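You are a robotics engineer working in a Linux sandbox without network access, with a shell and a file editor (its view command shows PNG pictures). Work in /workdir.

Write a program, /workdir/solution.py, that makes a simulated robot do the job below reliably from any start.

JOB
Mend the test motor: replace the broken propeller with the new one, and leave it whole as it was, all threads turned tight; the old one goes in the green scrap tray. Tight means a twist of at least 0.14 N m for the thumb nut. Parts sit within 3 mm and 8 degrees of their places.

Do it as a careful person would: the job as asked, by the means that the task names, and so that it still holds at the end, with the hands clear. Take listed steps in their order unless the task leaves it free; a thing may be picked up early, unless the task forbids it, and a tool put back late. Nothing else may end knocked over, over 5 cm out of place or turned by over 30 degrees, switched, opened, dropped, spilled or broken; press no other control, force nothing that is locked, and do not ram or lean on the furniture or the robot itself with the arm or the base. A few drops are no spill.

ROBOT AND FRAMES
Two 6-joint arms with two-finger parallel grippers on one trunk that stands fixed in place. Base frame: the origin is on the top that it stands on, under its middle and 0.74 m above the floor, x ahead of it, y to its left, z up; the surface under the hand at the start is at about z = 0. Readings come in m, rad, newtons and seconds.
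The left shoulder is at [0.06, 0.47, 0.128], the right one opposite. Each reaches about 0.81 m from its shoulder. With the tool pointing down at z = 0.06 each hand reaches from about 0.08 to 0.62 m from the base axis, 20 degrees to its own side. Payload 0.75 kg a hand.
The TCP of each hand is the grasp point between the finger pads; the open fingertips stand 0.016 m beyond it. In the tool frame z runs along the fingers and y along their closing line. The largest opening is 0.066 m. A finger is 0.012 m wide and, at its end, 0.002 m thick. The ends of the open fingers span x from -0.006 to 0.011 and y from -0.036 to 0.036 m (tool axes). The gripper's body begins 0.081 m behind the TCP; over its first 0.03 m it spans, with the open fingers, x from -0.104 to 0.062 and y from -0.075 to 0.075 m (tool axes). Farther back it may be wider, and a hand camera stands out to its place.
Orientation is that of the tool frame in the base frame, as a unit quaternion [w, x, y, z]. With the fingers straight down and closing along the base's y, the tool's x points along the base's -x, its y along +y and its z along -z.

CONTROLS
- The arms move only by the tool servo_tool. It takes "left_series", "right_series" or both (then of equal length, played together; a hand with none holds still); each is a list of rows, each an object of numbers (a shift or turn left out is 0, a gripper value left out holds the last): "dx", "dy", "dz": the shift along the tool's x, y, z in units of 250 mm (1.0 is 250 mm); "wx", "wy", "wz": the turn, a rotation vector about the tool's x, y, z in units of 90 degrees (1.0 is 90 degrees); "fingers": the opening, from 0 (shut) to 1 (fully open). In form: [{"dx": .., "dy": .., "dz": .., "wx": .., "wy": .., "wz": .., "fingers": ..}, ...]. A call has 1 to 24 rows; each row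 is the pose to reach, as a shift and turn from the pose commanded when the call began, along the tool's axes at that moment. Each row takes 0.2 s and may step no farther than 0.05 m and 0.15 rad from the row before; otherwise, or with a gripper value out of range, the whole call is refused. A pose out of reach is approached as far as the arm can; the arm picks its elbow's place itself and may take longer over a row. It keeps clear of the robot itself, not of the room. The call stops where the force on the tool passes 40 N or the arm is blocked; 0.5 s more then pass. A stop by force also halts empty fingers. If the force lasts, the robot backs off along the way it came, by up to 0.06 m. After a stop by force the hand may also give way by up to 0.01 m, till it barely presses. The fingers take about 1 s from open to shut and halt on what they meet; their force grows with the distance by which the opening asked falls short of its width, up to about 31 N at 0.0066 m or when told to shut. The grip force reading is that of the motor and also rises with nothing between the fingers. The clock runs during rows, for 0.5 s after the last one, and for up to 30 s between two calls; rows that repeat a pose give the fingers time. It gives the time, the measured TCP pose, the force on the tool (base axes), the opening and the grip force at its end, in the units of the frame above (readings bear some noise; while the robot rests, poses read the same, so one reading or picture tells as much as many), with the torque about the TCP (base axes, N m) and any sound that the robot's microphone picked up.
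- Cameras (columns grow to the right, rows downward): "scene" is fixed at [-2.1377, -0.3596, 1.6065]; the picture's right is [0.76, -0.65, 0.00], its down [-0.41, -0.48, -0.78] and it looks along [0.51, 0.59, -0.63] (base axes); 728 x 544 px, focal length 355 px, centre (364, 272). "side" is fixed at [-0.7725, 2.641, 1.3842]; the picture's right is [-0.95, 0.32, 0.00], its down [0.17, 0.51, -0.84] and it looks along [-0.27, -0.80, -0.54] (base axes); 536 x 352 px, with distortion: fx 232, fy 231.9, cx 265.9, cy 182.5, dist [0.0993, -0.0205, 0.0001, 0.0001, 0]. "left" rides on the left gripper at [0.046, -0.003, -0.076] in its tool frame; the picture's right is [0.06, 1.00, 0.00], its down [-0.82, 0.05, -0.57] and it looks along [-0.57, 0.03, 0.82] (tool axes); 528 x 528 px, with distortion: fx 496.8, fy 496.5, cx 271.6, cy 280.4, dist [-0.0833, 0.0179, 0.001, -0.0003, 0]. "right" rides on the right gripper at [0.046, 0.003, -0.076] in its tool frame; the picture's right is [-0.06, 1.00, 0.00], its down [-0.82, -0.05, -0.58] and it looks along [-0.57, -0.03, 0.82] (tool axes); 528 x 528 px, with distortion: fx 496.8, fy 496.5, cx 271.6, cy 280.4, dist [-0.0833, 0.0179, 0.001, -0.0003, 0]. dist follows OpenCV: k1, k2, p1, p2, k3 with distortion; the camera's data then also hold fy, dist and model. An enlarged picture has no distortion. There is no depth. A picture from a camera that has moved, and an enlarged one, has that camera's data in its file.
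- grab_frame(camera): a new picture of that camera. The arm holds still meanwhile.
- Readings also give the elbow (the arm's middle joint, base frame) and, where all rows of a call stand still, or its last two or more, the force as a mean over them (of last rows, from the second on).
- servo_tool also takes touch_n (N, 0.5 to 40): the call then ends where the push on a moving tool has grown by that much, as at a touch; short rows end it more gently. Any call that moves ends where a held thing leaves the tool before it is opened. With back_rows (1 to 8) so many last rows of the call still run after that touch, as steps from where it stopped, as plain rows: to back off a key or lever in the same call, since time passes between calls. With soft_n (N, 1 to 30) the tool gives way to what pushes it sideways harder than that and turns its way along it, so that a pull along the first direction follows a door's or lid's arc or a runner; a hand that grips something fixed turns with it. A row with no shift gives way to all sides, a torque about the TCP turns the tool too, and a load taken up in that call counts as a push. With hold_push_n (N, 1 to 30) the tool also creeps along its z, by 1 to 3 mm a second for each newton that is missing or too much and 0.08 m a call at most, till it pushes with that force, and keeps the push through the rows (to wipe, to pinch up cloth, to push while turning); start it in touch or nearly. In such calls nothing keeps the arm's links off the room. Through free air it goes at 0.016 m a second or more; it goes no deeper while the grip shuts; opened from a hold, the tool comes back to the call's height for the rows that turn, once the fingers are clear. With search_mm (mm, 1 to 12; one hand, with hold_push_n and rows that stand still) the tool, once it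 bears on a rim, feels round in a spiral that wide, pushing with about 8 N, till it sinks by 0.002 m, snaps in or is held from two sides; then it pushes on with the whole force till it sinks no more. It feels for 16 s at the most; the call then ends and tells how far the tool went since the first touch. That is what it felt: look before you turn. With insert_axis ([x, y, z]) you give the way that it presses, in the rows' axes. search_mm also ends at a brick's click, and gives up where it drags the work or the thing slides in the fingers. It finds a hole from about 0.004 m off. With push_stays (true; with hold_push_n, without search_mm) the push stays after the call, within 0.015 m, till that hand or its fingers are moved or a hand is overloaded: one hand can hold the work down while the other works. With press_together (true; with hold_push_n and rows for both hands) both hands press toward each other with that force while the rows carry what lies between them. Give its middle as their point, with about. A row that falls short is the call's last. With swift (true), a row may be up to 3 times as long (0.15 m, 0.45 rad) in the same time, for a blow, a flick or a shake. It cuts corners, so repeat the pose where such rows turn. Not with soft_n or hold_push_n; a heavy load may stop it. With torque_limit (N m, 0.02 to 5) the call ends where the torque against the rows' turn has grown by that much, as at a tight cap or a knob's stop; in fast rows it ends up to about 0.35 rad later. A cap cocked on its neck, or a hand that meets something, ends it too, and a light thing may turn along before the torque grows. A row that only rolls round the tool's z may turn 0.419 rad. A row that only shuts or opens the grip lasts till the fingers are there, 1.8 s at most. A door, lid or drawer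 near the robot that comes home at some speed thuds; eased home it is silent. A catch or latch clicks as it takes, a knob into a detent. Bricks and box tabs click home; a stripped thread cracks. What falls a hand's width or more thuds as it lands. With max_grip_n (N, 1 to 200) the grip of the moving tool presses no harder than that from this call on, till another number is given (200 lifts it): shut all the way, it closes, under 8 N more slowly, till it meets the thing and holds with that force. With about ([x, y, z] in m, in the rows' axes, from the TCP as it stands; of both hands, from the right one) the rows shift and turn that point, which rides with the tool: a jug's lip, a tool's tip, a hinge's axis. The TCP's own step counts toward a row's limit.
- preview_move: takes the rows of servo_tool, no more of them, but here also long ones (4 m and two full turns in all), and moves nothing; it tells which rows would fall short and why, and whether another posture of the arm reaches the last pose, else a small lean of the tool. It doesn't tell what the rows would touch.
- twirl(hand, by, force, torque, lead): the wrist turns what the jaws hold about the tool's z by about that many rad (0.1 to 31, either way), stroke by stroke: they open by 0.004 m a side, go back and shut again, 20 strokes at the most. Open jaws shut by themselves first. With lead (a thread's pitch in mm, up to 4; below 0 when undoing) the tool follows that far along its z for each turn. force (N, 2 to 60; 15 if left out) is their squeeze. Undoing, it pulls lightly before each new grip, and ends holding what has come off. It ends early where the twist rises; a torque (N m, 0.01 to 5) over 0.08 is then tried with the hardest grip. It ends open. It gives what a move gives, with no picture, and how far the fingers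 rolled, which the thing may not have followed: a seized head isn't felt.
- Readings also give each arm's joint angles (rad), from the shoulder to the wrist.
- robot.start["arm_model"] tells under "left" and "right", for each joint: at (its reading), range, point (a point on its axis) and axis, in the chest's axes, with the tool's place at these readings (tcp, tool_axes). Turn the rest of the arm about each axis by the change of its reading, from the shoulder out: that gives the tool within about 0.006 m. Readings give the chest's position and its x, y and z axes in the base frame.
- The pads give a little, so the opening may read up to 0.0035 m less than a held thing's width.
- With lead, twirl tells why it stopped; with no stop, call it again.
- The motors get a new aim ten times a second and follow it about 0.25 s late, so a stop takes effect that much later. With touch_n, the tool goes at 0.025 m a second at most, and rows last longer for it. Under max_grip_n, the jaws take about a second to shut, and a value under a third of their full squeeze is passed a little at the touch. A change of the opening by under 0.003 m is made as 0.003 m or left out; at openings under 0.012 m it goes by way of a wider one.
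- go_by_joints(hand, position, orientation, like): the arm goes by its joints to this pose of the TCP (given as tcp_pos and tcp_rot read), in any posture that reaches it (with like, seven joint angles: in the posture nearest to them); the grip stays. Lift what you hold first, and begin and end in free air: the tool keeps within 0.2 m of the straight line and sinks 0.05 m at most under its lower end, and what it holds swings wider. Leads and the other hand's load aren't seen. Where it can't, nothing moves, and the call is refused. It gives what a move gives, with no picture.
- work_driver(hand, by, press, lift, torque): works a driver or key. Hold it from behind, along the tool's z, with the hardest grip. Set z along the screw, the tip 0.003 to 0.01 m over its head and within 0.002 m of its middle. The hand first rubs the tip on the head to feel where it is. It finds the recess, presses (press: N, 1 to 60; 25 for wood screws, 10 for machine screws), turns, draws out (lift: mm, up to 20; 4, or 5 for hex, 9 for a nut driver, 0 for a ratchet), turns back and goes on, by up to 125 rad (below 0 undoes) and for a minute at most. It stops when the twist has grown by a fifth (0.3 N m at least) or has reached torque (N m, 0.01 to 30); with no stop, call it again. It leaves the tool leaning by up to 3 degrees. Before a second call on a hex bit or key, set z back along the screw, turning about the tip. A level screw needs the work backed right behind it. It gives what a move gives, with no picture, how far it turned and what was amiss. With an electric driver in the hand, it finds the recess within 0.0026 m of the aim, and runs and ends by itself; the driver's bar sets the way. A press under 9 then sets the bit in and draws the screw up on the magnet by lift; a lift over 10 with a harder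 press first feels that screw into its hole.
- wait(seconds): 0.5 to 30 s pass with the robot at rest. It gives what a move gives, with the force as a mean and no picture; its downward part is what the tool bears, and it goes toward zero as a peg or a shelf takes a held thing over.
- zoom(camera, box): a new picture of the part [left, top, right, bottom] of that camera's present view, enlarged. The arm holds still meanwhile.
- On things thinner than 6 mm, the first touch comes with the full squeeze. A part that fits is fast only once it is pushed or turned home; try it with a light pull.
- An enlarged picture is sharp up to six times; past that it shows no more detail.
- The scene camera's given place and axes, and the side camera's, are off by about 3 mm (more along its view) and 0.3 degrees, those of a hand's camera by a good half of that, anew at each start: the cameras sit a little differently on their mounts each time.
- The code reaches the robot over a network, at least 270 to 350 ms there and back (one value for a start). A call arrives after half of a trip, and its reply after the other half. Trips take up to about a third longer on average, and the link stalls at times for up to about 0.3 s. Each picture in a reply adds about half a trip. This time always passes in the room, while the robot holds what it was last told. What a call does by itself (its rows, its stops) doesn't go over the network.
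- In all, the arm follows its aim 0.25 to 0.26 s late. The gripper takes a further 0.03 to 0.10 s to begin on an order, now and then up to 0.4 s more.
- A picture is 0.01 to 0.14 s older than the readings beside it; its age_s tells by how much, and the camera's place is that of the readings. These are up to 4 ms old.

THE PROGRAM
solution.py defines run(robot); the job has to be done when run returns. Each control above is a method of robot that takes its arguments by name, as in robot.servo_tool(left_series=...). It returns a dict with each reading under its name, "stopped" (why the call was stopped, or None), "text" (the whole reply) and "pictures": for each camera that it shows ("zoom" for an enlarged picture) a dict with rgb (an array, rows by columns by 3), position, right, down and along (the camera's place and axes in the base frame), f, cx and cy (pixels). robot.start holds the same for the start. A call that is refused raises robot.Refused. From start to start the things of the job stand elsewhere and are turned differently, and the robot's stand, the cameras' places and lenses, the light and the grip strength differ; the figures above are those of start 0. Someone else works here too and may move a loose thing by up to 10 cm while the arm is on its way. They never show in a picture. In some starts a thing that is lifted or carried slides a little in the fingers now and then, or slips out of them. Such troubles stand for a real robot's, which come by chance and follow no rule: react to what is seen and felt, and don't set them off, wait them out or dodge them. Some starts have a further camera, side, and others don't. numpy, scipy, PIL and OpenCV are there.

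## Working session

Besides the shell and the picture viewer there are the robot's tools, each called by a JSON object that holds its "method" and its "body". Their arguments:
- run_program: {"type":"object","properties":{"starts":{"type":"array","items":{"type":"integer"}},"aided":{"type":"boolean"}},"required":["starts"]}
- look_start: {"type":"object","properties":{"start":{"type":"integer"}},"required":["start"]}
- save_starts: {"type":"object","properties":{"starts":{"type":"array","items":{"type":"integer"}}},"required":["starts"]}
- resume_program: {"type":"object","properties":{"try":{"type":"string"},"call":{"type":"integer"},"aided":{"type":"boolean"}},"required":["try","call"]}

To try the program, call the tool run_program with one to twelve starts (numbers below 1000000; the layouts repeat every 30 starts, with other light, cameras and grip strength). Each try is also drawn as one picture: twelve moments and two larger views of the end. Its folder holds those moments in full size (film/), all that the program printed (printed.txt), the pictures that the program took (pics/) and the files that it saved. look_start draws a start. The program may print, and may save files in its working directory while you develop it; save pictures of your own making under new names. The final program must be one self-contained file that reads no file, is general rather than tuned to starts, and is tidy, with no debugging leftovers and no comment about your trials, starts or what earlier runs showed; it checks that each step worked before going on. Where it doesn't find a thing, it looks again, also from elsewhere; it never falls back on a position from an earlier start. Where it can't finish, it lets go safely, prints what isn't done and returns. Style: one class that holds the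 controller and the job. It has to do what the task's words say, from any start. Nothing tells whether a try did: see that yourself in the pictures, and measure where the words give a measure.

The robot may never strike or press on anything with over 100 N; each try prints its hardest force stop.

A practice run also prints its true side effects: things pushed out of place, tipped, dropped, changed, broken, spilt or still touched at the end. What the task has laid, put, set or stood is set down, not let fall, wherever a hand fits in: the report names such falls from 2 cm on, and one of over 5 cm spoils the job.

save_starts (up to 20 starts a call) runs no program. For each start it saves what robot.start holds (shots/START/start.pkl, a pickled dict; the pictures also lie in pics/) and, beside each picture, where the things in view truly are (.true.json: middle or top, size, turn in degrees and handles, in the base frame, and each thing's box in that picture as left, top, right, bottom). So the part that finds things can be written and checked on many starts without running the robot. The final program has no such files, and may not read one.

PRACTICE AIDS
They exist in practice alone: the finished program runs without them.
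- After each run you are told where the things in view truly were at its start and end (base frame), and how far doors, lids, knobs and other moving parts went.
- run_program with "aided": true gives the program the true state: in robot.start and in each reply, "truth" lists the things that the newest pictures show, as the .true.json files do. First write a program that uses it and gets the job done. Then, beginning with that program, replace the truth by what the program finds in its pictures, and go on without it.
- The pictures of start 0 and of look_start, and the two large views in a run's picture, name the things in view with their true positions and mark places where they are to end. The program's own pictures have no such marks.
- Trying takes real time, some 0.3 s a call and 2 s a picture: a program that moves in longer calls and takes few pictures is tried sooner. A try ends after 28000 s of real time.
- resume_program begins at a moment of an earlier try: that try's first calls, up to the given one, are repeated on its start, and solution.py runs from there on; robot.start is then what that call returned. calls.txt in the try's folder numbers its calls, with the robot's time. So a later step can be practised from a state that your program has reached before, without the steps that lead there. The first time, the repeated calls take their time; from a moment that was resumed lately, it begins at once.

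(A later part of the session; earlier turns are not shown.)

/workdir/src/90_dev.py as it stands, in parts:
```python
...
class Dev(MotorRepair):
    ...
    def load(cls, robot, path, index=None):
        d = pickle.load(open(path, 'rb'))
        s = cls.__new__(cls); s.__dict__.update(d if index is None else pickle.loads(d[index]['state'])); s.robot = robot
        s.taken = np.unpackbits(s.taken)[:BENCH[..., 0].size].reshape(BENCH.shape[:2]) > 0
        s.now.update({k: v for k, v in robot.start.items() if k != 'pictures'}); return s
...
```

```bash
cd /workdir; python3 showlog.py 020 5 0.5; cat x8.py; cat x3.py; cat off.py showlog.py; cat runs/019_start0/printed.txt | cut -c1-200
```

```text
def experiment(robot):
    j=Dev(robot)
    j.survey(); print('stand',j.stand); j.mark('s')
    for name in ('cone','nut','washer','old'):
        j.take_off(name); j.mark('off_'+name); j.park(name); print('PLACE',name,j.place[name]*1000); j.mark('park_'+name)
    j.view_of('right',j.place['new'])
    j.calibrate_left(); j.mark('left')
    j.pick('left','old'); j.mark('lpick')
    j.lay_in_tray(); j.locate_tray(); j.truth('broken'); j.rest_left(); j.mark('tray')
    j.pick('right','new'); j.mark('new')
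    j.over_shaft('new'); j.watch(); j.mark('over')
def stroke(j,h,by,shift,gap,**o):
    n=int(abs(by)/0.41)+1; f=gap/FULL_GAP; s=j.pose(h)[1].T@shift/.25
    rows=[dict(fingers=f)]+[dict(wz=float(by*k/n/(np.pi/2)),dx=float(s[0]*k/n),dy=float(s[1]*k/n),dz=float(s[2]*k/n)) for k in range(1,n+1)]
    return j.call('servo_tool',**{h+'_series':rows},**o)
def experiment(robot):
    j=Dev.load(robot,'/workdir/runs/010_start0/state_f3.pkl'); h='right'; S=j.stand
    q7=lambda: j.read_joints(h)[5]
    z=0.152+0.0049
    for k in range(22):
        stroke(j,h,2.8-q7(),UP*np.clip(z-j.pose(h)[0][2],-.004,.004)*.7,0.038)
        stroke(j,h,-2.8-q7(),UP*0.0011,0); z+=0.0011
        z0=j.pose(h)[0][2]
        j.shift(h,[UP*.004,UP*.008]); z1=j.pose(h)[0][2]
        j.look(h); j.truth('nut','washer')
        j.mark('g%d'%k)
        if z1-z0>0.003: break
        j.shift(h,[-UP*.004,-UP*.008])
"""offline helpers: rebuild a controller from a logged picture"""
import pickle,glob,importlib.util,numpy as np,cv2
src=''.join(open(f).read() for f in sorted(glob.glob('/workdir/src/[0-7]*.py')))
exec(compile(src,'sol','exec'),globals())
np.set_printoptions(precision=2,suppress=True,linewidth=200)
_C={}
def log(run):
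    if run not in _C: _C[run]=pickle.load(open(glob.glob(f'/workdir/runs/{run}*')[0]+'/log.pkl','rb'))
    for e in _C[run]:
        if 'png' in e['pic']: e['pic']['rgb']=cv2.imdecode(e['pic'].pop('png'),1)
    return _C[run]
def load(run,i,**over):
    e=log(run)[i]; j=MotorRepair.__new__(MotorRepair); j.grip={}; j.taken=np.zeros(BENCH.shape[:2],bool)
    j.__dict__.update(pickle.loads(e['state'])); j.__dict__.update(over)
    if j.taken.dtype!=bool: j.taken=np.unpackbits(j.taken)[:BENCH[...,0].size].reshape(BENCH.shape[:2])>0
    return j,j.prepare(dict(e['pic']),e['hand']),e
def truth(e,name):
    for t in e['truth'] or []:
        if name in t['name']: return t
def draw(v,sc=2,box=None,text=''):
    found,seen,w,miss,cover,px=v['fit']; im=np.clip(255*(v['smooth'][:,:,::-1]/230).clip(0,1)**.7,0,255).astype(np.uint8)
    im=cv2.resize(im,None,fx=sc,fy=sc,interpolation=cv2.INTER_CUBIC)
    for p,s,ww,m in zip(px,seen,w,miss):
        if s: cv2.circle(im,tuple(np.round((p+.5)*sc-.5).astype(int)),1,(0,255,0) if ww>0 and abs(m)<1.5 else (255,0,255),-1)
    if box:
        c=np.clip((px.mean(0)*sc).astype(int),box,528*sc-box).astype(int); im=im[c[1]-box:c[1]+box,c[0]-box:c[0]+box].copy()
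    cv2.putText(im,text,(4,16),0,0.5,(0,255,255),1); return im
def tile(ims,cols,out='/workdir/v/a.png'):
    h=max(i.shape[0] for i in ims); w=max(i.shape[1] for i in ims); rows=(len(ims)+cols-1)//cols
    M=np.zeros((rows*h,cols*w,3),np.uint8)
    for k,i in enumerate(ims):
        r,c=divmod(k,cols); M[r*h:r*h+i.shape[0],c*w:c*w+i.shape[1]]=i
    cv2.imwrite(out,M)
import sys
from off import *
run=sys.argv[1]; cols=int(sys.argv[2]); sc=float(sys.argv[3]); L=log(run)
idx=[int(a) for a in sys.argv[4:]] or range(len(L)); ims=[]
for i in idx:
    im=cv2.resize(L[i]['pic']['rgb'][:,:,::-1],None,fx=sc,fy=sc,interpolation=cv2.INTER_AREA if sc<1 else cv2.INTER_CUBIC).copy()
    cv2.putText(im,f"{i} #{L[i].get('tag','')}",(4,16),0,0.5,(0,255,255),1); ims.append(im)
tile(ims,cols)
#1 [4] servo l14  p=[217.8 322.5 270.9] r=[-1.1 -0.4 -0.3] F=[1.9, -3.6, 2.3] Tz=0.05 gap=66.0 gf=0.0 j7=0.74 
#2 [6] servo r5  p=[242.7 -92.8 246.5] r=[-0.6  0.1  0.3] F=[-3.0, -6.0, -2.7] Tz=0.07 gap=66.0 gf=0.1 j7=1.115 
#3 look 0
   mount right 72 [ 47.17   2.91 -77.07]
   find_stand [ 0.38 -0.04  0.  ] 193 200
#4 [10] servo r10  p=[-216.2 -154.8  222.3] r=[ 1.2 -0.7 -0.6] F=[2.8, 4.2, 1.0] Tz=0.07 gap=66.0 gf=0.1 j7=1.175 
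#5 look 1
#6 [17] servo r10  p=[-196.8   28.9  215.3] r=[-1.1  0.5  0.3] F=[-1.8, -7.2, -3.3] Tz=0.04 gap=66.0 gf=0.0 j7=1.264 
#7 look 2
stand [ 0.38 -0.04  0.  ]
MARK s call 7
#8 [21] servo r10  p=[-48.   -0.2 189.8] r=[-0.2  0.1 -0.3] F=[-5.2, -7.7, -3.0] Tz=-0.07 gap=62.9 gf=0.1 j7=0.976 
#9 look 3
   track 173 174 [ 1.93 -0.98 -0.31  0.    0.52  0.07]
#10 [24] servo r6  p=[  1.2   2.2 165.7] r=[0.  0.5 0.2] F=[6.5, 10.0, 1.5] Tz=-0.04 gap=62.9 gf=0.1 j7=0.899 
#11 look 4
   track 125 130 [-0.48 -0.5  -1.02 -0.   -0.25  0.08]
#12 [26] servo r2  p=[  1.6   0.2 150.3] r=[0.1 0.1 0.1] F=[5.9, 8.3, 1.5] Tz=0.01 gap=62.9 gf=0.2 j7=0.899 
#13 look 5
   track 129 141 [-0.08 -0.01  0.2  -0.02 -0.    0.17]
#14 [28] servo r2  p=[  2.3   0.4 150.4] r=[ 0.3 -0.   0.2] F=[0.8, 0.6, -0.1] Tz=-0.01 gap=62.9 gf=0.1 j7=0.899 
#15 [29] servo r2  p=[  4.2  -0.7 145.1] r=[ 0.  -0.5 -0.2] F=[7.2, 9.0, 2.2] Tz=0.09 gap=62.9 gf=0.1 j7=0.906 
#16 [30] servo r2  p=[  2.6  -0.1 148.6] r=[ 0.3 -0.   0.2] F=[4.4, 5.8, 0.5] Tz=-0.07 gap=62.9 gf=0.0 j7=0.899 
#17 [32] servo r2 {'max_grip_n': 200} p=[  2.1  -0.  151.6] r=[0.5 0.  0.1] F=[-2.7, -1.1, -0.4] Tz=-0.07 gap=40.8 gf=30.9 j7=0.899 heard: pop
#18 [35] servo r8  p=[  1.5  -1.1 195.2] r=[ 0.9 -0.5  0.3] F=[-5.6, -8.2, -2.3] Tz=-0.01 gap=40.8 gf=31.2 j7=0.897 
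MARK off_cone call 18
#19 [38] servo r10  p=[-170.4  -16.8  190.3] r=[ 0.4 -0.7  0.1] F=[2.6, 6.0, 0.9] Tz=0.07 gap=40.8 gf=31.3 j7=1.196 
#20 look 6
   fit_part cone 61 62
   grip True cone [ 1.72 -0.34 20.54] lean [0.55 0.42] yaw 0.0
   TRUTH spinner cone [0.217, -0.056, 0.196] yaw -90.0 tilt 1 [0.17, 0.222]
#21 [41] servo r4  p=[-167.2  -18.    80.9] r=[-0.  -0.1 -0.2] F=[-0.3, 1.0, 1.8] Tz=-0.01 gap=40.8 gf=31.7 j7=1.189 
#22 [42] servo r3  p=[-167.1  -18.7   36.6] r=[ 0.1 -0.1 -0.2] F=[0.4, 0.5, 1.5] Tz=-0.02 gap=40.8 gf=31.6 j7=1.189 
#23 [44] servo r8 {'touch_n': 6} p=[-166.2  -17.7   20.1] r=[ 0.2 -0.2 -0.3] F=[0.6, 2.7, 1.1] Tz=-0.05 gap=40.8 gf=31.3 j7=1.189 stopped in row 7 (right hand): the force on the tool changed by as muc
#24 [46] servo r2  p=[-166.5  -18.2   20.1] r=[ 0.1 -0.1 -0.3] F=[0.0, -1.4, 0.3] Tz=-0.02 gap=62.9 gf=0.1 j7=1.189 
#25 [48] servo r4  p=[-168.1  -21.6   76. ] r=[-0.4 -0.1 -0.1] F=[0.6, -1.5, -3.1] Tz=0.0 gap=62.9 gf=0.1 j7=1.189 
PLACE cone [216.64 -59.72   0.  ]
MARK park_cone call 25
#26 [51] servo r14  p=[-47.4   0.2 196.1] r=[ 0.1  0.5 -0.4] F=[-5.0, -6.6, -2.5] Tz=-0.06 gap=48.0 gf=0.1 j7=0.984 
#27 look 7
   track 96 99 [ 1.3   0.22  0.88  0.04  0.42 -0.11]
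#28 [54] servo r5  p=[  0.8   2.2 170.4] r=[ 0.1 -0.1  0.3] F=[6.7, 11.2, 2.7] Tz=-0.1 gap=48.0 gf=0.0 j7=0.902 
#29 look 8
   track 74 76 [-1.82  0.5  -1.07 -0.12 -0.69 -0.33]
#30 [56] servo r2  p=[ -1.8   2.  153.6] r=[-0.   0.2 -0. ] F=[7.7, 9.8, 2.5] Tz=-0.07 gap=48.0 gf=0.0 j7=0.902 
#31 look 9
   track 87 90 [ 0.19 -0.19  0.23 -0.02  0.21  0.24]
#32 [58] servo r2  p=[  0.    0.7 152.5] r=[-0.1 -0.1  0.1] F=[6.4, 9.7, 2.0] Tz=0.0 gap=48.0 gf=0.0 j7=0.902 
#33 [60] servo r6  p=[  0.1  -0.8 153.8] r=[   0.1   -0.4 -108.2] F=[7.0, 9.0, 2.3] Tz=0.06 gap=37.9 gf=0.0 j7=2.791 
#34 [64] servo r15 {'max_grip_n': 200} p=[ -0.3  -2.9 155.1] r=[  -0.2   -0.7 -149.3] F=[0.9, 0.2, 0.0] Tz=-0.1 gap=24.7 gf=30.7 j7=-2.777 
#35 [68] servo r15  p=[  0.4  -2.3 155.2] r=[   0.1   -0.5 -107.5] F=[-2.3, -3.6, -2.7] Tz=0.06 gap=37.9 gf=0.0 j7=2.777 
#36 [72] servo r15 {'max_grip_n': 200} p=[  2.   -1.9 157.3] r=[   0.7   -0.2 -149.6] F=[-0.4, -1.8, -0.6] Tz=-0.07 gap=24.7 gf=31.0 j7=-2.773 
#37 [78] servo r15  p=[  1.8  -1.5 160.3] r=[   0.7   -0.4 -107.6] F=[-4.8, -6.3, -2.6] Tz=0.05 gap=37.9 gf=0.0 j7=2.777 
#38 [82] servo r15 {'max_grip_n': 200} p=[  2.4  -1.7 162.2] r=[   1.3    0.1 -149.7] F=[1.7, 0.0, 2.8] Tz=-0.1 gap=24.7 gf=30.2 j7=-2.773 
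#39 [86] servo r15  p=[  0.6  -0.8 154.2] r=[   0.3   -0.3 -107.4] F=[1.8, 3.0, 0.3] Tz=0.05 gap=37.9 gf=0.1 j7=2.777 
#40 [90] servo r15 {'max_grip_n': 200} p=[  2.4  -1.3 155.3] r=[   1.    -0.2 -149.6] F=[-4.0, -6.6, -2.4] Tz=-0.06 gap=25.0 gf=31.1 j7=-2.773 
#41 [95] servo r15  p=[ -0.6   0.7 157.9] r=[   0.7   -0.3 -107. ] F=[4.8, 6.0, 1.3] Tz=0.0 gap=37.9 gf=0.0 j7=2.773 
#42 [99] servo r15 {'max_grip_n': 200} p=[  2.2  -1.4 158.4] r=[   1.    -0.2 -149.9] F=[6.3, 5.3, 4.6] Tz=-0.09 gap=25.7 gf=31.1 j7=-2.768 
#43 [104] servo r15  p=[ -2.7   1.1 157.4] r=[   0.4   -0.5 -106.8] F=[0.3, 0.6, -0.7] Tz=0.07 gap=37.7 gf=0.1 j7=2.773 
#44 [108] servo r15 {'max_grip_n': 200} p=[  1.8  -1.5 158.7] r=[   1.    -0.4 -149.6] F=[4.6, 1.8, 1.3] Tz=-0.11 gap=25.9 gf=30.3 j7=-2.773 
#45 [112] servo r15  p=[ -2.6   2.2 158. ] r=[   0.9   -0.4 -107. ] F=[3.2, 3.1, 0.3] Tz=0.05 gap=37.9 gf=1.0 j7=2.777 
#46 [116] servo r15 {'max_grip_n': 200} p=[  2.1  -1.  159. ] r=[   1.4   -0.4 -149.2] F=[5.1, 4.1, 1.7] Tz=-0.09 gap=24.7 gf=30.8 j7=-2.777 
#47 [121] servo r15  p=[ -3.3   3.5 160.2] r=[   1.3   -0.5 -107. ] F=[1.8, 0.8, -1.4] Tz=0.08 gap=38.2 gf=1.6 j7=2.782 
#48 [125] servo r15 {'max_grip_n': 200} p=[  2.   -1.5 161.5] r=[   1.6   -0.4 -149.5] F=[6.3, 5.5, 2.0] Tz=-0.06 gap=24.7 gf=30.9 j7=-2.773 
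#49 [126] servo r2  p=[  1.6  -1.4 169.4] r=[   1.8   -0.2 -149.2] F=[-1.5, -5.3, -6.1] Tz=-0.04 gap=24.7 gf=31.7 j7=-2.779 
#50 [128] servo r5  p=[ -6.9   1.8 194.1] r=[   1.3   -0.1 -148.2] F=[-5.7, -8.2, -3.5] Tz=-0.06 gap=24.7 gf=31.2 j7=-2.784 
MARK off_nut call 50
Traceback (most recent call last):
  File "solution.py", line 1078, in run
    experiment(robot)
    ~~~~~~~~~~^^^^^^^
  File "solution.py", line 1086, in experiment
    j.take_off(name); j.mark('off_'+name); j.park(name); print('PLACE',name,j.place[name]*1000); j.mark('park_'+name)
                                           ~~~~~~^^^^^^
  File "solution.py", line 870, in park
    self.travel("right", self.highest("right", spot + UP * CARRY, DOWN))
    ~~~~~~~~~~~^^^^^^^^^^^^^^^^^^^^^^^^^^^^^^^^^^^^^^^^^^^^^^^^^^^^^^^^^
  File "solution.py", line 291, in travel
    place = here[0] + (goal[0] - here[0]) * share
                       ~~~~^^^
TypeError: 'NoneType' object is not subscriptable
```

View /workdir/v/a.png

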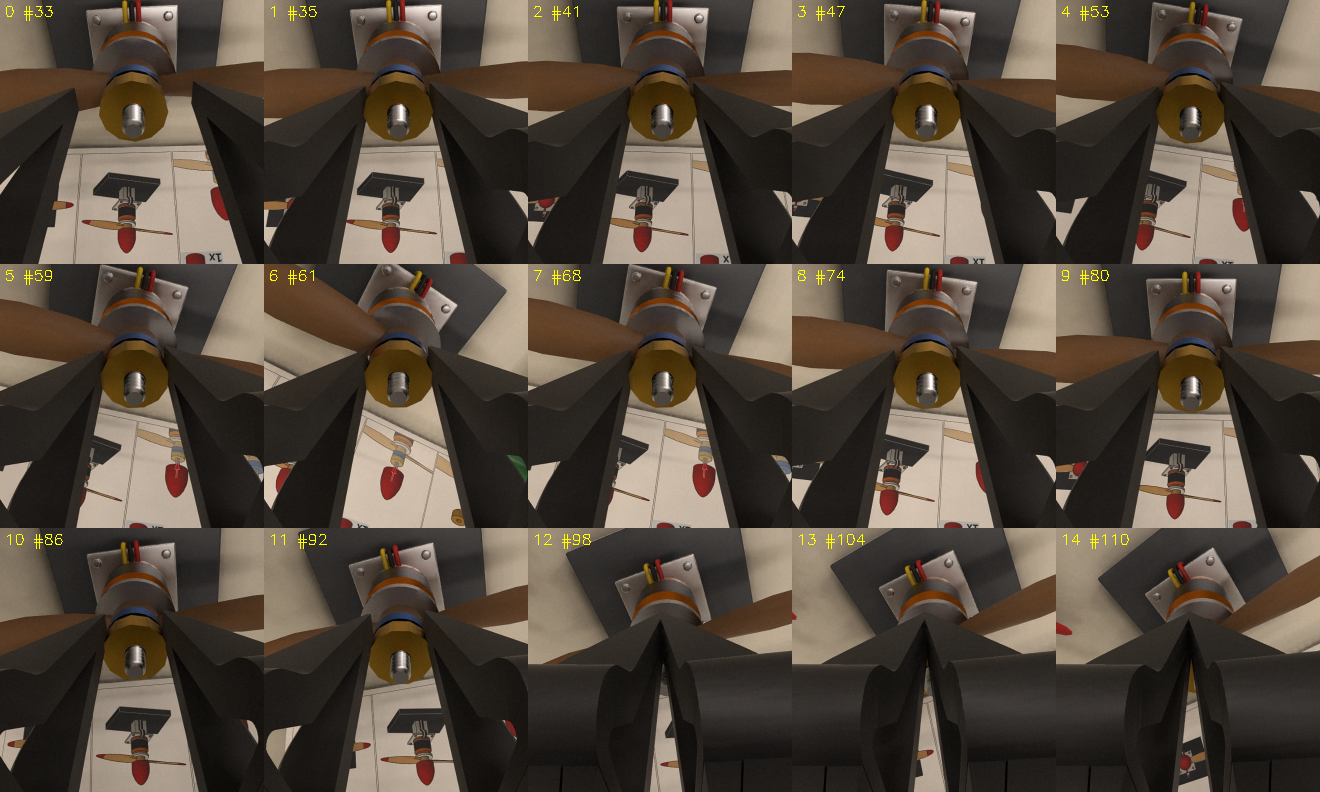

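```bash
cd /workdir; ls runs; ls runs/020_start0; grep -l "j7=-2.7" runs/*/printed.txt; for r in 010 011 012; do echo == $r; cut -c1-170 runs/${r}_start0/printed.txt | head -70; done
```

```text
003_start0
004_start0
005_start0
005_start5
006_start0
007_start0
008_start0
009_start0
010_start0
011_start0
012_start0
013_start0
014_start0
015_start0
016_start0
017_start0
018_start0
019_start0
020_start0
calls.txt
film
film.png
log.pkl
pics
printed.txt
solution.py
runs/011_start0/printed.txt
runs/012_start0/printed.txt
runs/013_start0/printed.txt
runs/019_start0/printed.txt
== 010
#84 [113] servo r6  p=[  0.1   1.2 149.5] r=[   0.6   -0.6 -159.6] F=[1.3, 1.4, 0.6] Tz=-0.11 gap=24.7 gf=31.6 j7=-2.595 
#85 look 0
   TRUTH thumb nut [0.39, -0.04, 0.139] yaw 126.0 tilt 0 [0.133, 0.145]
#86 [115] servo r2  p=[  0.1   0.9 146.9] r=[   0.3   -0.8 -159. ] F=[3.7, 5.6, 2.2] Tz=-0.04 gap=37.9 gf=0.1 j7=-2.604 
#87 [118] servo r13  p=[ -1.3   0.5 148.6] r=[ -0.3  -0.7 -96.6] F=[2.3, 1.4, 0.9] Tz=0.07 gap=37.9 gf=0.0 j7=2.59 
#88 [120] servo r2  p=[ -0.9   1.4 148. ] r=[ -0.3  -0.6 -97. ] F=[1.3, -0.5, 0.3] Tz=0.06 gap=25.2 gf=31.1 j7=2.597 
#89 look 1
   TRUTH thumb nut [0.39, -0.04, 0.139] yaw 126.0 tilt 0 [0.133, 0.145]
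#90 [124] servo r13  p=[ -0.1   1.4 149. ] r=[   0.3   -0.7 -159.6] F=[1.7, 1.6, 2.3] Tz=-0.12 gap=25.0 gf=30.5 j7=-2.594 
#91 look 2
   TRUTH thumb nut [0.39, -0.04, 0.14] yaw 60.0 tilt 0 [0.134, 0.146]
MARK f0 call 91
#92 [126] servo r2  p=[ -0.1   1.4 149. ] r=[   0.4   -0.8 -159.3] F=[-0.2, -1.0, -0.6] Tz=-0.06 gap=37.9 gf=0.2 j7=-2.599 
#93 [130] servo r13  p=[ -1.9  -0.4 149.1] r=[ -0.8  -0.9 -96.4] F=[-4.3, -5.6, -2.5] Tz=0.04 gap=37.9 gf=0.0 j7=2.585 
#94 [131] servo r2  p=[ -0.8  -0.5 149.4] r=[ -0.7  -0.6 -97. ] F=[-2.6, -7.0, -0.1] Tz=0.09 gap=25.7 gf=30.7 j7=2.595 
#95 look 3
   TRUTH thumb nut [0.39, -0.04, 0.14] yaw 59.0 tilt 0 [0.134, 0.146]
#96 [135] servo r13  p=[ -2.6   0.6 150.3] r=[  -0.4   -1.3 -159.9] F=[2.0, 1.7, 2.4] Tz=-0.1 gap=25.7 gf=31.0 j7=-2.587 
#97 look 4
   TRUTH thumb nut [0.39, -0.04, 0.141] yaw -4.0 tilt 0 [0.135, 0.147]
MARK f1 call 97
#98 [138] servo r2  p=[ -2.6   0.4 150.3] r=[  -0.3   -1.4 -159.7] F=[-1.2, -1.0, -0.2] Tz=-0.01 gap=37.7 gf=0.1 j7=-2.592 
#99 [141] servo r13  p=[ -2.4   1.6 150.5] r=[ -0.5  -0.4 -96. ] F=[-2.0, -2.8, -1.7] Tz=0.05 gap=37.7 gf=0.0 j7=2.58 
#100 [142] servo r2  p=[ -0.9   0.8 150.9] r=[ -0.3  -0.6 -96.6] F=[-5.1, -7.4, 0.0] Tz=0.05 gap=25.9 gf=31.3 j7=2.59 
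#101 look 5
   TRUTH thumb nut [0.39, -0.04, 0.141] yaw -5.0 tilt 0 [0.135, 0.147]
#102 [146] servo r13  p=[ -1.1   0.9 151.9] r=[   0.2   -0.7 -160.2] F=[-1.3, -2.5, -1.2] Tz=-0.08 gap=25.9 gf=30.8 j7=-2.583 
#103 look 6
   TRUTH thumb nut [0.39, -0.04, 0.142] yaw -68.0 tilt 0 [0.136, 0.148]
MARK f2 call 103
#104 [149] servo r2  p=[ -1.2   0.7 152. ] r=[   0.2   -0.9 -159.8] F=[-0.4, -0.9, -0.3] Tz=0.01 gap=37.9 gf=0.1 j7=-2.59 
#105 [153] servo r13  p=[ -1.6   1.2 148.7] r=[ -0.4  -0.5 -96. ] F=[4.5, 5.5, 1.8] Tz=0.05 gap=37.9 gf=0.0 j7=2.581 
#106 [154] servo r2  p=[ -0.9  -0.3 149.1] r=[ -0.6  -0.8 -96.6] F=[-4.7, -8.4, -1.4] Tz=0.1 gap=25.2 gf=30.9 j7=2.59 
#107 look 7
   TRUTH thumb nut [0.39, -0.04, 0.142] yaw -69.0 tilt 0 [0.136, 0.148]
#108 [158] servo r13  p=[ -1.9   0.6 150. ] r=[  -0.5   -1.4 -160.3] F=[-0.4, -0.9, -0.6] Tz=-0.09 gap=25.2 gf=31.2 j7=-2.581 
#109 look 8
   TRUTH thumb nut [0.39, -0.04, 0.143] yaw -132.0 tilt 0 [0.137, 0.149]
MARK f3 call 109
== 011
#110 [163] servo r15  p=[ -2.7   1.3 154.5] r=[  -0.6   -0.5 -107.1] F=[-3.5, -4.7, -2.8] Tz=0.04 gap=38.4 gf=0.2 j7=2.775 
#111 [167] servo r15  p=[ -1.2   1.  155.8] r=[  -0.    -1.  -149.4] F=[0.1, -0.9, 0.4] Tz=-0.11 gap=25.7 gf=30.9 j7=-2.772 
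#112 [168] servo r2  p=[ -1.2   1.  155.9] r=[  -0.6   -1.2 -148.9] F=[-4.8, -8.3, -13.3] Tz=-0.09 gap=25.7 gf=30.7 j7=-2.78 
#113 look 0
   TRUTH prop washer [0.39, -0.04, 0.129] yaw -153.0 tilt 0 [0.125, 0.132]
   TRUTH thumb nut [0.39, -0.04, 0.144] yaw -174.0 tilt 0 [0.138, 0.15]
MARK g0 call 113
#114 [170] servo r2  p=[ -1.2   1.  155.8] r=[  -0.4   -1.1 -148.9] F=[5.1, 4.7, 6.5] Tz=-0.03 gap=25.7 gf=31.1 j7=-2.78 
#115 [175] servo r15  p=[ -1.1   1.6 154.1] r=[  -0.6   -0.8 -107.7] F=[4.8, 5.2, 2.3] Tz=0.07 gap=37.7 gf=0.0 j7=2.784 
#116 [179] servo r15  p=[ -0.5   1.6 154.7] r=[  -0.3   -1.4 -149.3] F=[-0.3, -2.0, 0.2] Tz=-0.09 gap=24.7 gf=31.1 j7=-2.773 
#117 [181] servo r2  p=[ -1.2   1.4 155.3] r=[  -0.9   -1.7 -148.8] F=[-5.3, -7.4, -11.9] Tz=-0.08 gap=24.7 gf=30.9 j7=-2.782 
#118 look 1
   TRUTH prop washer [0.389, -0.04, 0.129] yaw -153.0 tilt 0 [0.125, 0.132]
   TRUTH thumb nut [0.39, -0.04, 0.146] yaw 141.0 tilt 0 [0.14, 0.152]
MARK g1 call 118
#119 [182] servo r2  p=[ -0.7   1.4 154.9] r=[  -0.6   -1.2 -148.8] F=[6.7, 9.0, 3.6] Tz=-0.06 gap=24.7 gf=30.9 j7=-2.782 
#120 [187] servo r15  p=[ -1.    2.  157.9] r=[  -0.6   -0.8 -107.6] F=[4.0, 4.9, 0.7] Tz=0.0 gap=37.7 gf=0.0 j7=2.782 
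#121 [192] servo r15  p=[ -0.1   1.7 162.6] r=[   0.1   -0.7 -149.1] F=[4.6, 3.9, 1.5] Tz=-0.08 gap=24.7 gf=30.9 j7=-2.777 
#122 [193] servo r2  p=[ -0.4   1.  170.7] r=[   0.5   -0.4 -148.7] F=[-3.6, -6.4, -5.1] Tz=-0.02 gap=24.7 gf=31.1 j7=-2.784 
#123 look 2
   TRUTH prop washer [0.39, -0.04, 0.129] yaw -153.0 tilt 0 [0.125, 0.132]
   TRUTH thumb nut [0.389, -0.04, 0.159] yaw 101.0 tilt 1 [0.153, 0.165]
MARK g2 call 123
== 012
#124 [195] servo r3  p=[ -1.4   0.1 189.1] r=[   0.2   -0.6 -148.7] F=[-5.1, -6.7, -3.6] Tz=-0.07 gap=24.7 gf=31.6 j7=-2.784 
#125 [198] servo r10  p=[ -1.3   1.2 186.2] r=[-0.9  0.  -0.3] F=[1.3, 1.3, -0.9] Tz=0.05 gap=24.7 gf=30.8 j7=0.908 
#126 look 0
   track 64 68 [ 0.76 -0.12  0.94  0.09 -0.01 -0.47]
   TRUTH thumb nut [0.391, -0.039, 0.175] yaw -111.0 tilt 0 [0.168, 0.181]
#127 [200] servo r2  p=[-30.6 -13.4 202.5] r=[ 0.5 -0.4 -0.6] F=[6.0, 7.8, 2.1] Tz=0.06 gap=24.7 gf=30.9 j7=0.935 
#128 [202] servo r4  p=[ -0.5  -1.7 190.9] r=[ 0.4  0.  -0.7] F=[5.1, 6.5, 1.0] Tz=-0.04 gap=24.7 gf=31.1 j7=0.904 
#129 [203] servo r2  p=[  0.2   0.2 183.8] r=[ 0.5  0.3 -0.4] F=[5.9, 7.4, 2.7] Tz=-0.1 gap=24.7 gf=31.1 j7=0.901 
#130 [204] servo r2  p=[ -0.5  -0.8 182.5] r=[0.3 0.5 0.3] F=[2.7, 5.4, 2.2] Tz=-0.07 gap=24.7 gf=31.5 j7=0.888 
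#131 [205] servo r2  p=[ -0.3  -0.8 175.9] r=[-0.1  0.8  0.4] F=[5.5, 7.1, 1.9] Tz=0.07 gap=24.7 gf=30.9 j7=0.887 
#132 [207] servo r2  p=[ -0.3  -0.9 175.7] r=[0.2 0.6 0.3] F=[5.1, 7.2, 6.1] Tz=0.03 gap=24.7 gf=30.9 j7=0.887 
#133 [208] servo r2  p=[ -1.3  -2.1 191. ] r=[0.2 0.5 0.4] F=[-6.1, -7.8, -4.3] Tz=0.0 gap=24.7 gf=30.9 j7=0.887 
#134 [209] servo r2  p=[-49.6 -28.7 199.3] r=[ 0.2 -0.1 -0.2] F=[5.7, 5.5, 1.6] Tz=0.05 gap=24.7 gf=30.9 j7=0.941 
#135 [211] servo r6  p=[  1.7  -3.3 199. ] r=[ 0.4 -0.6 -0.4] F=[-4.6, -6.6, -3.3] Tz=-0.03 gap=24.7 gf=31.1 j7=0.894 
#136 [213] servo r2  p=[  0.8   1.  188.2] r=[0.9 0.4 0.2] F=[-0.8, 0.0, -1.0] Tz=-0.09 gap=24.7 gf=31.0 j7=0.89 
#137 [214] servo r2  p=[  0.5   0.1 181.6] r=[0.1 1.  0.1] F=[2.0, 2.7, 2.5] Tz=0.04 gap=24.7 gf=31.4 j7=0.89 
#138 [215] servo r2  p=[  0.5  -0.  178.9] r=[-0.1  1.2  0.1] F=[3.2, 4.8, 2.4] Tz=0.04 gap=24.7 gf=31.1 j7=0.89 
#139 [216] servo r2  p=[  1.    0.4 175.9] r=[ 0.1  1.3 -0. ] F=[5.6, 6.5, 6.9] Tz=0.08 gap=24.7 gf=31.6 j7=0.89 
#140 [218] servo r2  p=[  0.1  -1.1 189.3] r=[ 0.1  1.3 -0.1] F=[-5.2, -5.8, -2.7] Tz=0.08 gap=24.7 gf=30.9 j7=0.894 
Traceback (most recent call last):
  File "solution.py", line 570, in run
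    experiment(robot)
    ~~~~~~~~~~^^^^^^^
  File "solution.py", line 584, in experiment
    j.move(h,(S+[rng.uniform(-.05,-.02),rng.uniform(-.03,.03),0.198],DOWN))
    ~~~~~~^^^^^^^^^^^^^^^^^^^^^^^^^^^^^^^^^^^^^^^^^^^^^^^^^^^^^^^^^^^^^^^^^
  File "solution.py", line 247, in move
    path = self.line(hand, poses, speed)
  File "solution.py", line 241, in line
    raise Trouble(f"the {hand} hand cannot reach {np.round(there[0], 3)}")
<run_path>.Trouble: the right hand cannot reach [ 0.36 -0.02  0.2 ]
```

```bash
cd /workdir; head -c 1500 runs/019_start0/calls.txt; echo; wc runs/019_start0/calls.txt; cat an1.py | head -60; cat e2.py | head -50
```

```text
1 3.6 s servo_tool
2 5.6 s servo_tool
3 5.9 s grab_frame
4 10.3 s servo_tool
5 10.7 s grab_frame
6 17.0 s servo_tool
7 17.4 s grab_frame
8 20.9 s servo_tool
9 21.2 s grab_frame
10 23.7 s servo_tool
11 24.0 s grab_frame
12 25.7 s servo_tool
13 26.1 s grab_frame
14 27.7 s servo_tool
15 28.9 s servo_tool
16 30.3 s servo_tool
17 32.5 s servo_tool
18 35.0 s servo_tool
19 37.9 s servo_tool
20 38.3 s grab_frame
21 40.6 s servo_tool
22 42.1 s servo_tool
23 44.4 s servo_tool
24 45.9 s servo_tool
25 47.5 s servo_tool
26 51.3 s servo_tool
27 51.7 s grab_frame
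28 53.9 s servo_tool
29 54.3 s grab_frame
30 55.8 s servo_tool
31 56.2 s grab_frame
32 57.8 s servo_tool
33 60.1 s servo_tool
34 64.2 s servo_tool
35 68.3 s servo_tool
36 72.5 s servo_tool
37 77.5 s servo_tool
38 81.7 s servo_tool
39 85.8 s servo_tool
40 90.0 s servo_tool
41 95.0 s servo_tool
42 99.0 s servo_tool
43 103.9 s servo_tool
44 108.1 s servo_tool
45 112.1 s servo_tool
46 116.3 s servo_tool
47 121.2 s servo_tool
48 125.3 s servo_tool
49 126.5 s servo_tool
50 128.4 s servo_tool

  50  200 1046 runs/019_start0/calls.txt
import pickle,numpy as np
np.set_printoptions(precision=2,suppress=True,linewidth=200)
R=pickle.load(open('runs/014_start0/rec.pkl','rb'))
C=np.array([r[1] for r in R]);Q=np.array([r[2] for r in R]);T=np.array([r[0] for r in R]);J=R[100][5]
for tag in (7,8):
    i=np.where(T==tag)[0]
    print('tag',tag,'std q-c',((Q-C)[i]).std(0)*1e3,'mean',((Q-C)[i]).mean(0)*1e3)
    for k in range(6):
        out=[]
        for P in (0,1,2,3,4,6,8,11,14,17):
            # hysteresis model on the commands alone
            m=C[0,k]; M=[]
            for c in C[:,k]:
                m=np.clip(m,c-P*1e-3,c+P*1e-3); M.append(m)
            M=np.array(M); e=(Q[:,k]-M)[i]
            out.append((e.std()*1e3,np.diff(e).std()*1e3))
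        print(k,' '.join(f'{a:.1f}/{b:.1f}' for a,b in out))
    P=np.array([5.5,14,4,3,3,4])*1e-3
    m=C[0].copy();M=[]
    for c in C: m=np.clip(m,c-P,c+P); M.append(m)
    E=((Q-np.array(M))@J.T)[i]*1e3
    print('cart err std',E.std(0),'diff',np.diff(E,axis=0).std(0), 'autocorr',[np.corrcoef(E[1:,a],E[:-1,a])[0,1].round(2) for a in range(6)])
    E=((Q-C)@J.T)[i]*1e3
    print('no model: cart err std',E.std(0),'diff',np.diff(E,axis=0).std(0))
def run(robot):
    b=Bot(robot); h='right'
    b.move('left',[0.28,0.22,0.28],DOWN)
    b.move(h,[0.29,-0.06,0.25],DOWN)
    for i in range(4): b.wait(h)
    b.grab(h)
    def view(p,R,f=None,tag=''):
        if b.move(h,p,R,f=f) is None: return
        b.wait(h,1.0); b.grab(h,tag)
    view([0.29,-0.06,0.25],DOWN,0.5)
    view([0.29,-0.06,0.25],DOWN,0.25)
    view([0.29,-0.06,0.25],DOWN,0.0)
    view([0.29,-0.04,0.17],DOWN,1.0)
    view([0.31,-0.04,0.10],DOWN)
    view([0.31,-0.04,0.10],Ry(-0.5)@DOWN)
    view([0.31,-0.04,0.13],Ry(-0.9)@DOWN)
    for box in ([176,176,352,352],[176,60,352,236],[176,300,352,476]): b.zoom(h,box)
    view([0.30,-0.04,0.22],DOWN)
    view([0.35,-0.05,0.215],DOWN)
    view([0.31,-0.12,0.22],Rz(0.8)@DOWN)
    view([0.39,-0.14,0.22],Rz(1.57)@DOWN)
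    view([0.39,-0.09,0.21],Rz(1.57)@DOWN)
    view([0.46,-0.12,0.20],Rz(2.2)@DOWN)
    view([0.33,-0.10,0.22],Rz(0.8)@DOWN)
    view([0.30,-0.04,0.22],DOWN)
    view([0.31,0.0,0.21],Rz(-0.6)@DOWN)
    view([0.30,-0.04,0.22],DOWN)
    view([0.22,-0.25,0.15],Rz(0.59)@DOWN)
    view([0.26,-0.225,0.07],Rz(0.59)@DOWN)
    view([0.26,-0.225,0.2],DOWN)
    b.save()
```

```bash
cd /workdir; cat x6.py; cat x5.py | head -40; ls runs/014_start0; python3 -c "
import pickle
R=pickle.load(open('runs/014_start0/rec.pkl','rb')); print(len(R)); print(R[100])"
```

```text
def park(j,h,P,R,z,name,gap=0.044):
    j.move(h,(P+[0,0,0.17],R),(P+[0,0,z+0.015],R)); j.look(h)
    j.shift(h,[-UP*.004*i for i in range(1,9)],touch_n=6); j.truth(name)
    j.set_gap(h,gap); j.look(h); j.truth(name)
    j.move(h,(j.pose(h)[0]+[0,0,0.045],R),speed=.05); j.look(h)
    j.move(h,(P+[0,0,0.19],R)); j.look(h)
def experiment(robot):
    j=Dev.load(robot,'/workdir/runs/013_start0/state_h.pkl'); h='right'; S=j.stand
    j.move(h,(S+[-0.08,0,0.19],DOWN))
    park(j,h,np.array([0.19,-0.02,0]),DOWN,0.019,'nut')
    j.move(h,(S+[-0.03,0,0.19],DOWN),(S+[0.0025,0,0.175],DOWN)); j.track(j.look(h))
    j.move(h,(S+[0.0025,0,0.15],DOWN),speed=.05,gap=0.046)
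    j.settle(h,(S+[0.0025,0,0.143],DOWN))
    j.set_gap(h,0); j.track(j.look(h))
    j.shift(h,[UP*.005*i for i in range(1,9)]); j.on_shaft=['old']; j.track(j.look(h)); j.truth('washer','broken')
    j.move(h,(S+[-0.08,0,0.19],DOWN))
    park(j,h,np.array([0.235,-0.03,0]),DOWN,0.018,'washer')
    j.mark('i')
    R=upright(-np.pi/2)
    j.move(h,(S+[-0.03,0,0.19],DOWN)); j.track(j.look(h))
    j.move(h,(S+[0,-0.0025,0.18],R)); j.track(j.look(h))
    j.move(h,(S+[0,-0.0025,0.14],R),speed=.05,gap=0.046); j.track(j.look(h))
    j.settle(h,(S+[0,-0.0025,0.1325],R)); j.track(j.look(h))
    j.set_gap(h,0); j.track(j.look(h))
    j.mark('j')
    j.shift(h,[UP*.005*i for i in range(1,11)]); j.on_shaft=[]; j.track(j.look(h)); j.truth('plate','broken')
    j.mark('k')
    j.move(h,(S+[-0.08,0,0.19],R)); j.look(h)
    P=np.array([0.22,0.065,0])
    j.move(h,(P+[0,-0.03,0.17],DOWN))
    j.move(h,(P+[0,0,0.1],DOWN),(P+[0,0,0.035],DOWN)); j.look(h)
    j.shift(h,[-UP*.004*i for i in range(1,9)],touch_n=6)
    j.set_gap(h,0.044); j.look(h); j.truth('broken')
    j.move(h,(j.pose(h)[0]+[0,0,0.045],DOWN),speed=.05); j.look(h)
    j.move(h,(P+[0,-0.03,0.17],DOWN)); j.look(h)
    j.move(h,(np.array([0.22,-0.24,0.2]),DOWN),gap=.066); j.look(h)
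    j.mark('l')
    h='left'
    j.move(h,(np.array([0.27,0.06,0.24]),DOWN)); v=j.look(h); print(j.calibrate_mount(v))
    c,g,s=j.search_stand(v,(v['pose'][0]-S,v['pose'][1])); print(g,s); j.accept(v,c)
    j.move(h,(P+[0,0,0.16],DOWN)); j.track(j.look(h))
    j.move(h,(P+[0,0,0.07],DOWN)); j.look(h)
    j.move(h,(P+[0.04,0.12,0.2],DOWN)); j.look(h); j.truth('tray')
    j.move(h,(P+[0.04,0.12,0.29],DOWN)); j.look(h)
    j.mark('m')
def experiment(robot):
    j=MotorRepair(robot); h='right'
    j.move(h,(np.array([0.33,-0.2,0.24]),DOWN),(np.array([0.45,-0.17,0.19]),DOWN),(np.array([0.47,-0.125,0.175]),DOWN))
    c=j.joints(h)+j.play[h]; rec=[]; rng=np.random.default_rng(1)
    def go(d,tag):
        nonlocal c
        row=j.row(chain(invert(j.forward(h,c)[0]),j.forward(h,c+d)[0])); c=c+d
        r=j.call('servo_tool',right_series=[row,row])
        rec.append((tag,c.copy(),j.joints(h),np.r_[r['right_contact_force'],r['right_torque']],r['stopped'],j.forward(h,c)[1]))
    for k in (3,4,0,2):
        s=0.002 if k in (3,4) else 0.004
        for d in [1]*6+[-1]*12+[1]*6: go(np.eye(6)[k]*d*s,k)
    c0=c.copy()
    for i in range(70):
        d=rng.normal(size=6)*[0,0,.008,.006,.008,.004]; d=d-0.25*(c-c0); go(d,7)
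    for i in range(50):
        d=rng.normal(size=6)*[.008,.015,.015,.006,.012,.004]; d=d-0.3*(c-c0); go(d,8)
    pickle.dump(rec,open('rec.pkl','wb'))
calls.txt
film
film.png
log.pkl
pics
printed.txt
rec.pkl
solution.py
216
(7, array([ 0.70432308,  0.72745693,  0.63671902, -0.00583257,  1.79572445,
        0.70800413]), array([ 0.70273653,  0.74350966,  0.63782965, -0.00200921,  1.79666047,
        0.70473739]), array([-4.  , -3.3 , -2.6 ,  0.07, -0.04,  0.  ]), None, array([[-3.44865967e-01,  3.52768341e-02, -1.05301306e-01,
        -1.25894930e-01, -1.52352137e-01,  2.05330309e-05],
       [ 4.07682995e-01,  2.99765915e-02, -8.94800888e-02,
         1.48532216e-01, -1.29115594e-01, -2.09843767e-05],
       [ 0.00000000e+00, -5.33981778e-01, -2.89995655e-01,
        -1.16517616e-03,  3.63372963e-03,  1.32082045e-07],
       [ 0.00000000e+00, -6.47539089e-01, -6.47539089e-01,
         7.45839911e-01, -6.46602034e-01, -1.02335120e-02],
       [ 0.00000000e+00,  7.62032236e-01,  7.62032236e-01,
         6.33777607e-01,  7.62805327e-01, -1.63065403e-02],
       [ 1.00000000e+00,  0.00000000e+00,  1.93242191e-17,
         2.05057972e-01, -5.81743405e-03, -9.99814669e-01]]))
```

```bash
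cd /workdir; cat > an2.py <<'E'
import pickle,numpy as np
np.set_printoptions(precision=3,suppress=True,linewidth=200)
R=pickle.load(open('runs/014_start0/rec.pkl','rb'))
C=np.array([r[1] for r in R]);Q=np.array([r[2] for r in R]);T=np.array([r[0] for r in R])
tau=np.array([r[5].T@r[3] for r in R]); D=(C-Q)*1e3
for k in range(6):
    A=np.c_[tau[:,k],np.ones(len(tau))]; c,*_=np.linalg.lstsq(A,D[:,k],rcond=None)
    print(k,'mrad/Nm',c,'std D',D[:,k].std().round(2),'res',(D[:,k]-A@c).std().round(2),'tau std',tau[:,k].std().round(2), 'range',tau[:,k].min().round(2),tau[:,k].max().round(2))
for i in range(150,185): print(D[i].round(1),tau[i].round(2))
E
python3 an2.py
```

```text
0 mrad/Nm [-3.004  1.569] std D 2.85 res 2.73 tau std 0.28 range -0.75 0.84
1 mrad/Nm [ -0.111 -15.966] std D 6.07 res 6.07 tau std 0.85 range -1.49 1.61
2 mrad/Nm [1.006 4.871] std D 11.72 res 11.64 tau std 1.33 range -2.5 2.4
3 mrad/Nm [-4.975 -3.545] std D 2.54 res 2.48 tau std 0.11 range -0.31 0.32
4 mrad/Nm [-3.846  0.568] std D 8.07 res 6.84 tau std 1.11 range -2.48 2.18
5 mrad/Nm [-42.907   0.616] std D 3.28 res 2.68 tau std 0.04 range -0.11 0.1
[  2.1 -14.    1.5  -3.5  -3.7   4.6] [-0.56  1.61  2.02 -0.17  1.41 -0.06]
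[  2.  -14.4  10.2  -7.7  -1.8   2.5] [ 0.05  0.19  0.49  0.05  0.44 -0.09]
[  1.9 -20.9  29.5  -4.3 -20.3   4.1] [ 0.09  1.31  2.34  0.01  2.   -0.02]
[  1.8 -16.   21.4   0.4  -3.6  -0.2] [-0.35 -0.78 -0.67 -0.15 -0.32 -0.01]
[  1.9 -16.3  -1.   -4.9   9.2   2.5] [ 0.14 -0.98 -1.74  0.05 -1.47  0.02]
[  2.4 -16.5  -3.4  -5.9  14.1  -0.4] [-0.12 -0.95 -2.02 -0.03 -1.85  0.01]
[  2.  -18.1  13.1  -2.8  -8.8   5.3] [-0.14  1.46  1.92 -0.03  1.35  0.  ]
[  1.4 -17.4  12.5  -3.7   2.7  -2.2] [ 0.01 -0.75 -1.26 -0.03 -1.    0.08]
[  2.1 -16.4  11.4  -9.1  -3.2   3.4] [-0.12  0.03  0.04 -0.03  0.04 -0.  ]
[  1.5 -19.   17.9  -0.5  -3.9   3.5] [-0.05 -0.89 -0.81 -0.05 -0.36  0.03]
[  1.8 -19.    9.4  -4.1   1.1  -0.5] [ 0.11 -0.51 -0.59  0.01 -0.41  0.  ]
[  2.  -19.5   9.6  -6.7   1.9  -5.2] [-0.22 -0.39 -1.28 -0.05 -1.29  0.05]
[  1.2 -18.4  -2.9  -1.4   0.5  -3.7] [0.15 1.14 0.84 0.09 0.25 0.06]
[  1.9 -13.4  -8.   -5.    9.1   0.3] [ 0.2  -0.32 -0.81  0.11 -0.77  0.01]
[  1.6 -16.3   2.9   0.2  -6.6  -0.4] [-0.41  1.15  1.86 -0.18  1.59  0.01]
[  1.9 -16.5  12.9  -3.    5.8   1.3] [-0.75 -0.73 -1.06 -0.26 -0.84  0.01]
[  0.1 -16.   11.9  -0.6   2.7   0. ] [ 0.06 -0.32 -0.48 -0.   -0.42  0.01]
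[  7.7 -25.3   5.   -0.1   8.8  -1.9] [-0.12 -0.7  -2.08 -0.07 -2.12  0.03]
[  6.6 -19.6   1.3  -3.3   1.6   0.7] [0.09 1.01 1.28 0.07 0.87 0.02]
[  0.4 -27.5  -9.9  -7.7  15.3   7.4] [-0.03  0.17 -1.13 -0.01 -1.54 -0.04]
[  5.7 -14.5 -12.9  -4.3  11.2   9.6] [ 0.21  1.13  1.35  0.06  0.88 -0.09]
[ 10.4 -16.8   0.9  -6.6   2.8   6. ] [-0.57  0.46  0.16 -0.22 -0.09 -0.05]
[  7.2   8.  -20.8  -0.2  18.6   1.7] [-0.23 -1.11 -1.07 -0.09 -0.52  0.08]
[ 11.1   8.5 -24.5  -2.2  16.6   0.8] [-0.15 -0.51 -0.35 -0.08 -0.07  0.06]
[ 3.5 -3.1 -3.2 -6.  -1.1 -0.8] [0.42 1.05 2.15 0.26 1.9  0.05]
[  1.8   0.2 -10.1  -3.8   8.4  -2.1] [0.11 0.12 0.45 0.01 0.44 0.02]
[-2.1  2.7 -8.5 -4.6 10.  -1.4] [ 0.06 -0.63 -0.68 -0.02 -0.35  0.07]
[ 4.6 -4.1 -6.2 -7.3 10.4  3.1] [ 0.04 -0.94 -1.26  0.03 -0.87 -0.01]
[  7.7 -10.3  -8.2  -4.7   8.7  -4.9] [0.02 1.14 1.12 0.05 0.57 0.02]
[  4.6 -17.6  -1.3  -4.3   2.6  -5.9] [0.19 0.55 0.52 0.03 0.29 0.08]
[ -2.1 -11.3  10.9  -3.3  -7.2   0.7] [0.08 0.79 2.05 0.   2.   0.03]
[ -3.6 -27.8  18.9  -4.4  -1.5   2.2] [ 0.56 -0.77 -1.94  0.26 -1.81 -0.02]
[  5.7 -30.7  28.   -5.8  -8.7   5.9] [-0.25 -0.26 -1.08 -0.07 -1.15 -0.03]
[ -3.2 -12.2  25.4  -6.4  -5.3   8.6] [ 0.06 -0.96 -0.7   0.03 -0.23 -0.05]
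[ -2.6 -34.2   2.7  -7.1   1.    7.1] [ 0.28  0.16 -0.94  0.09 -1.21 -0.1 ]
```

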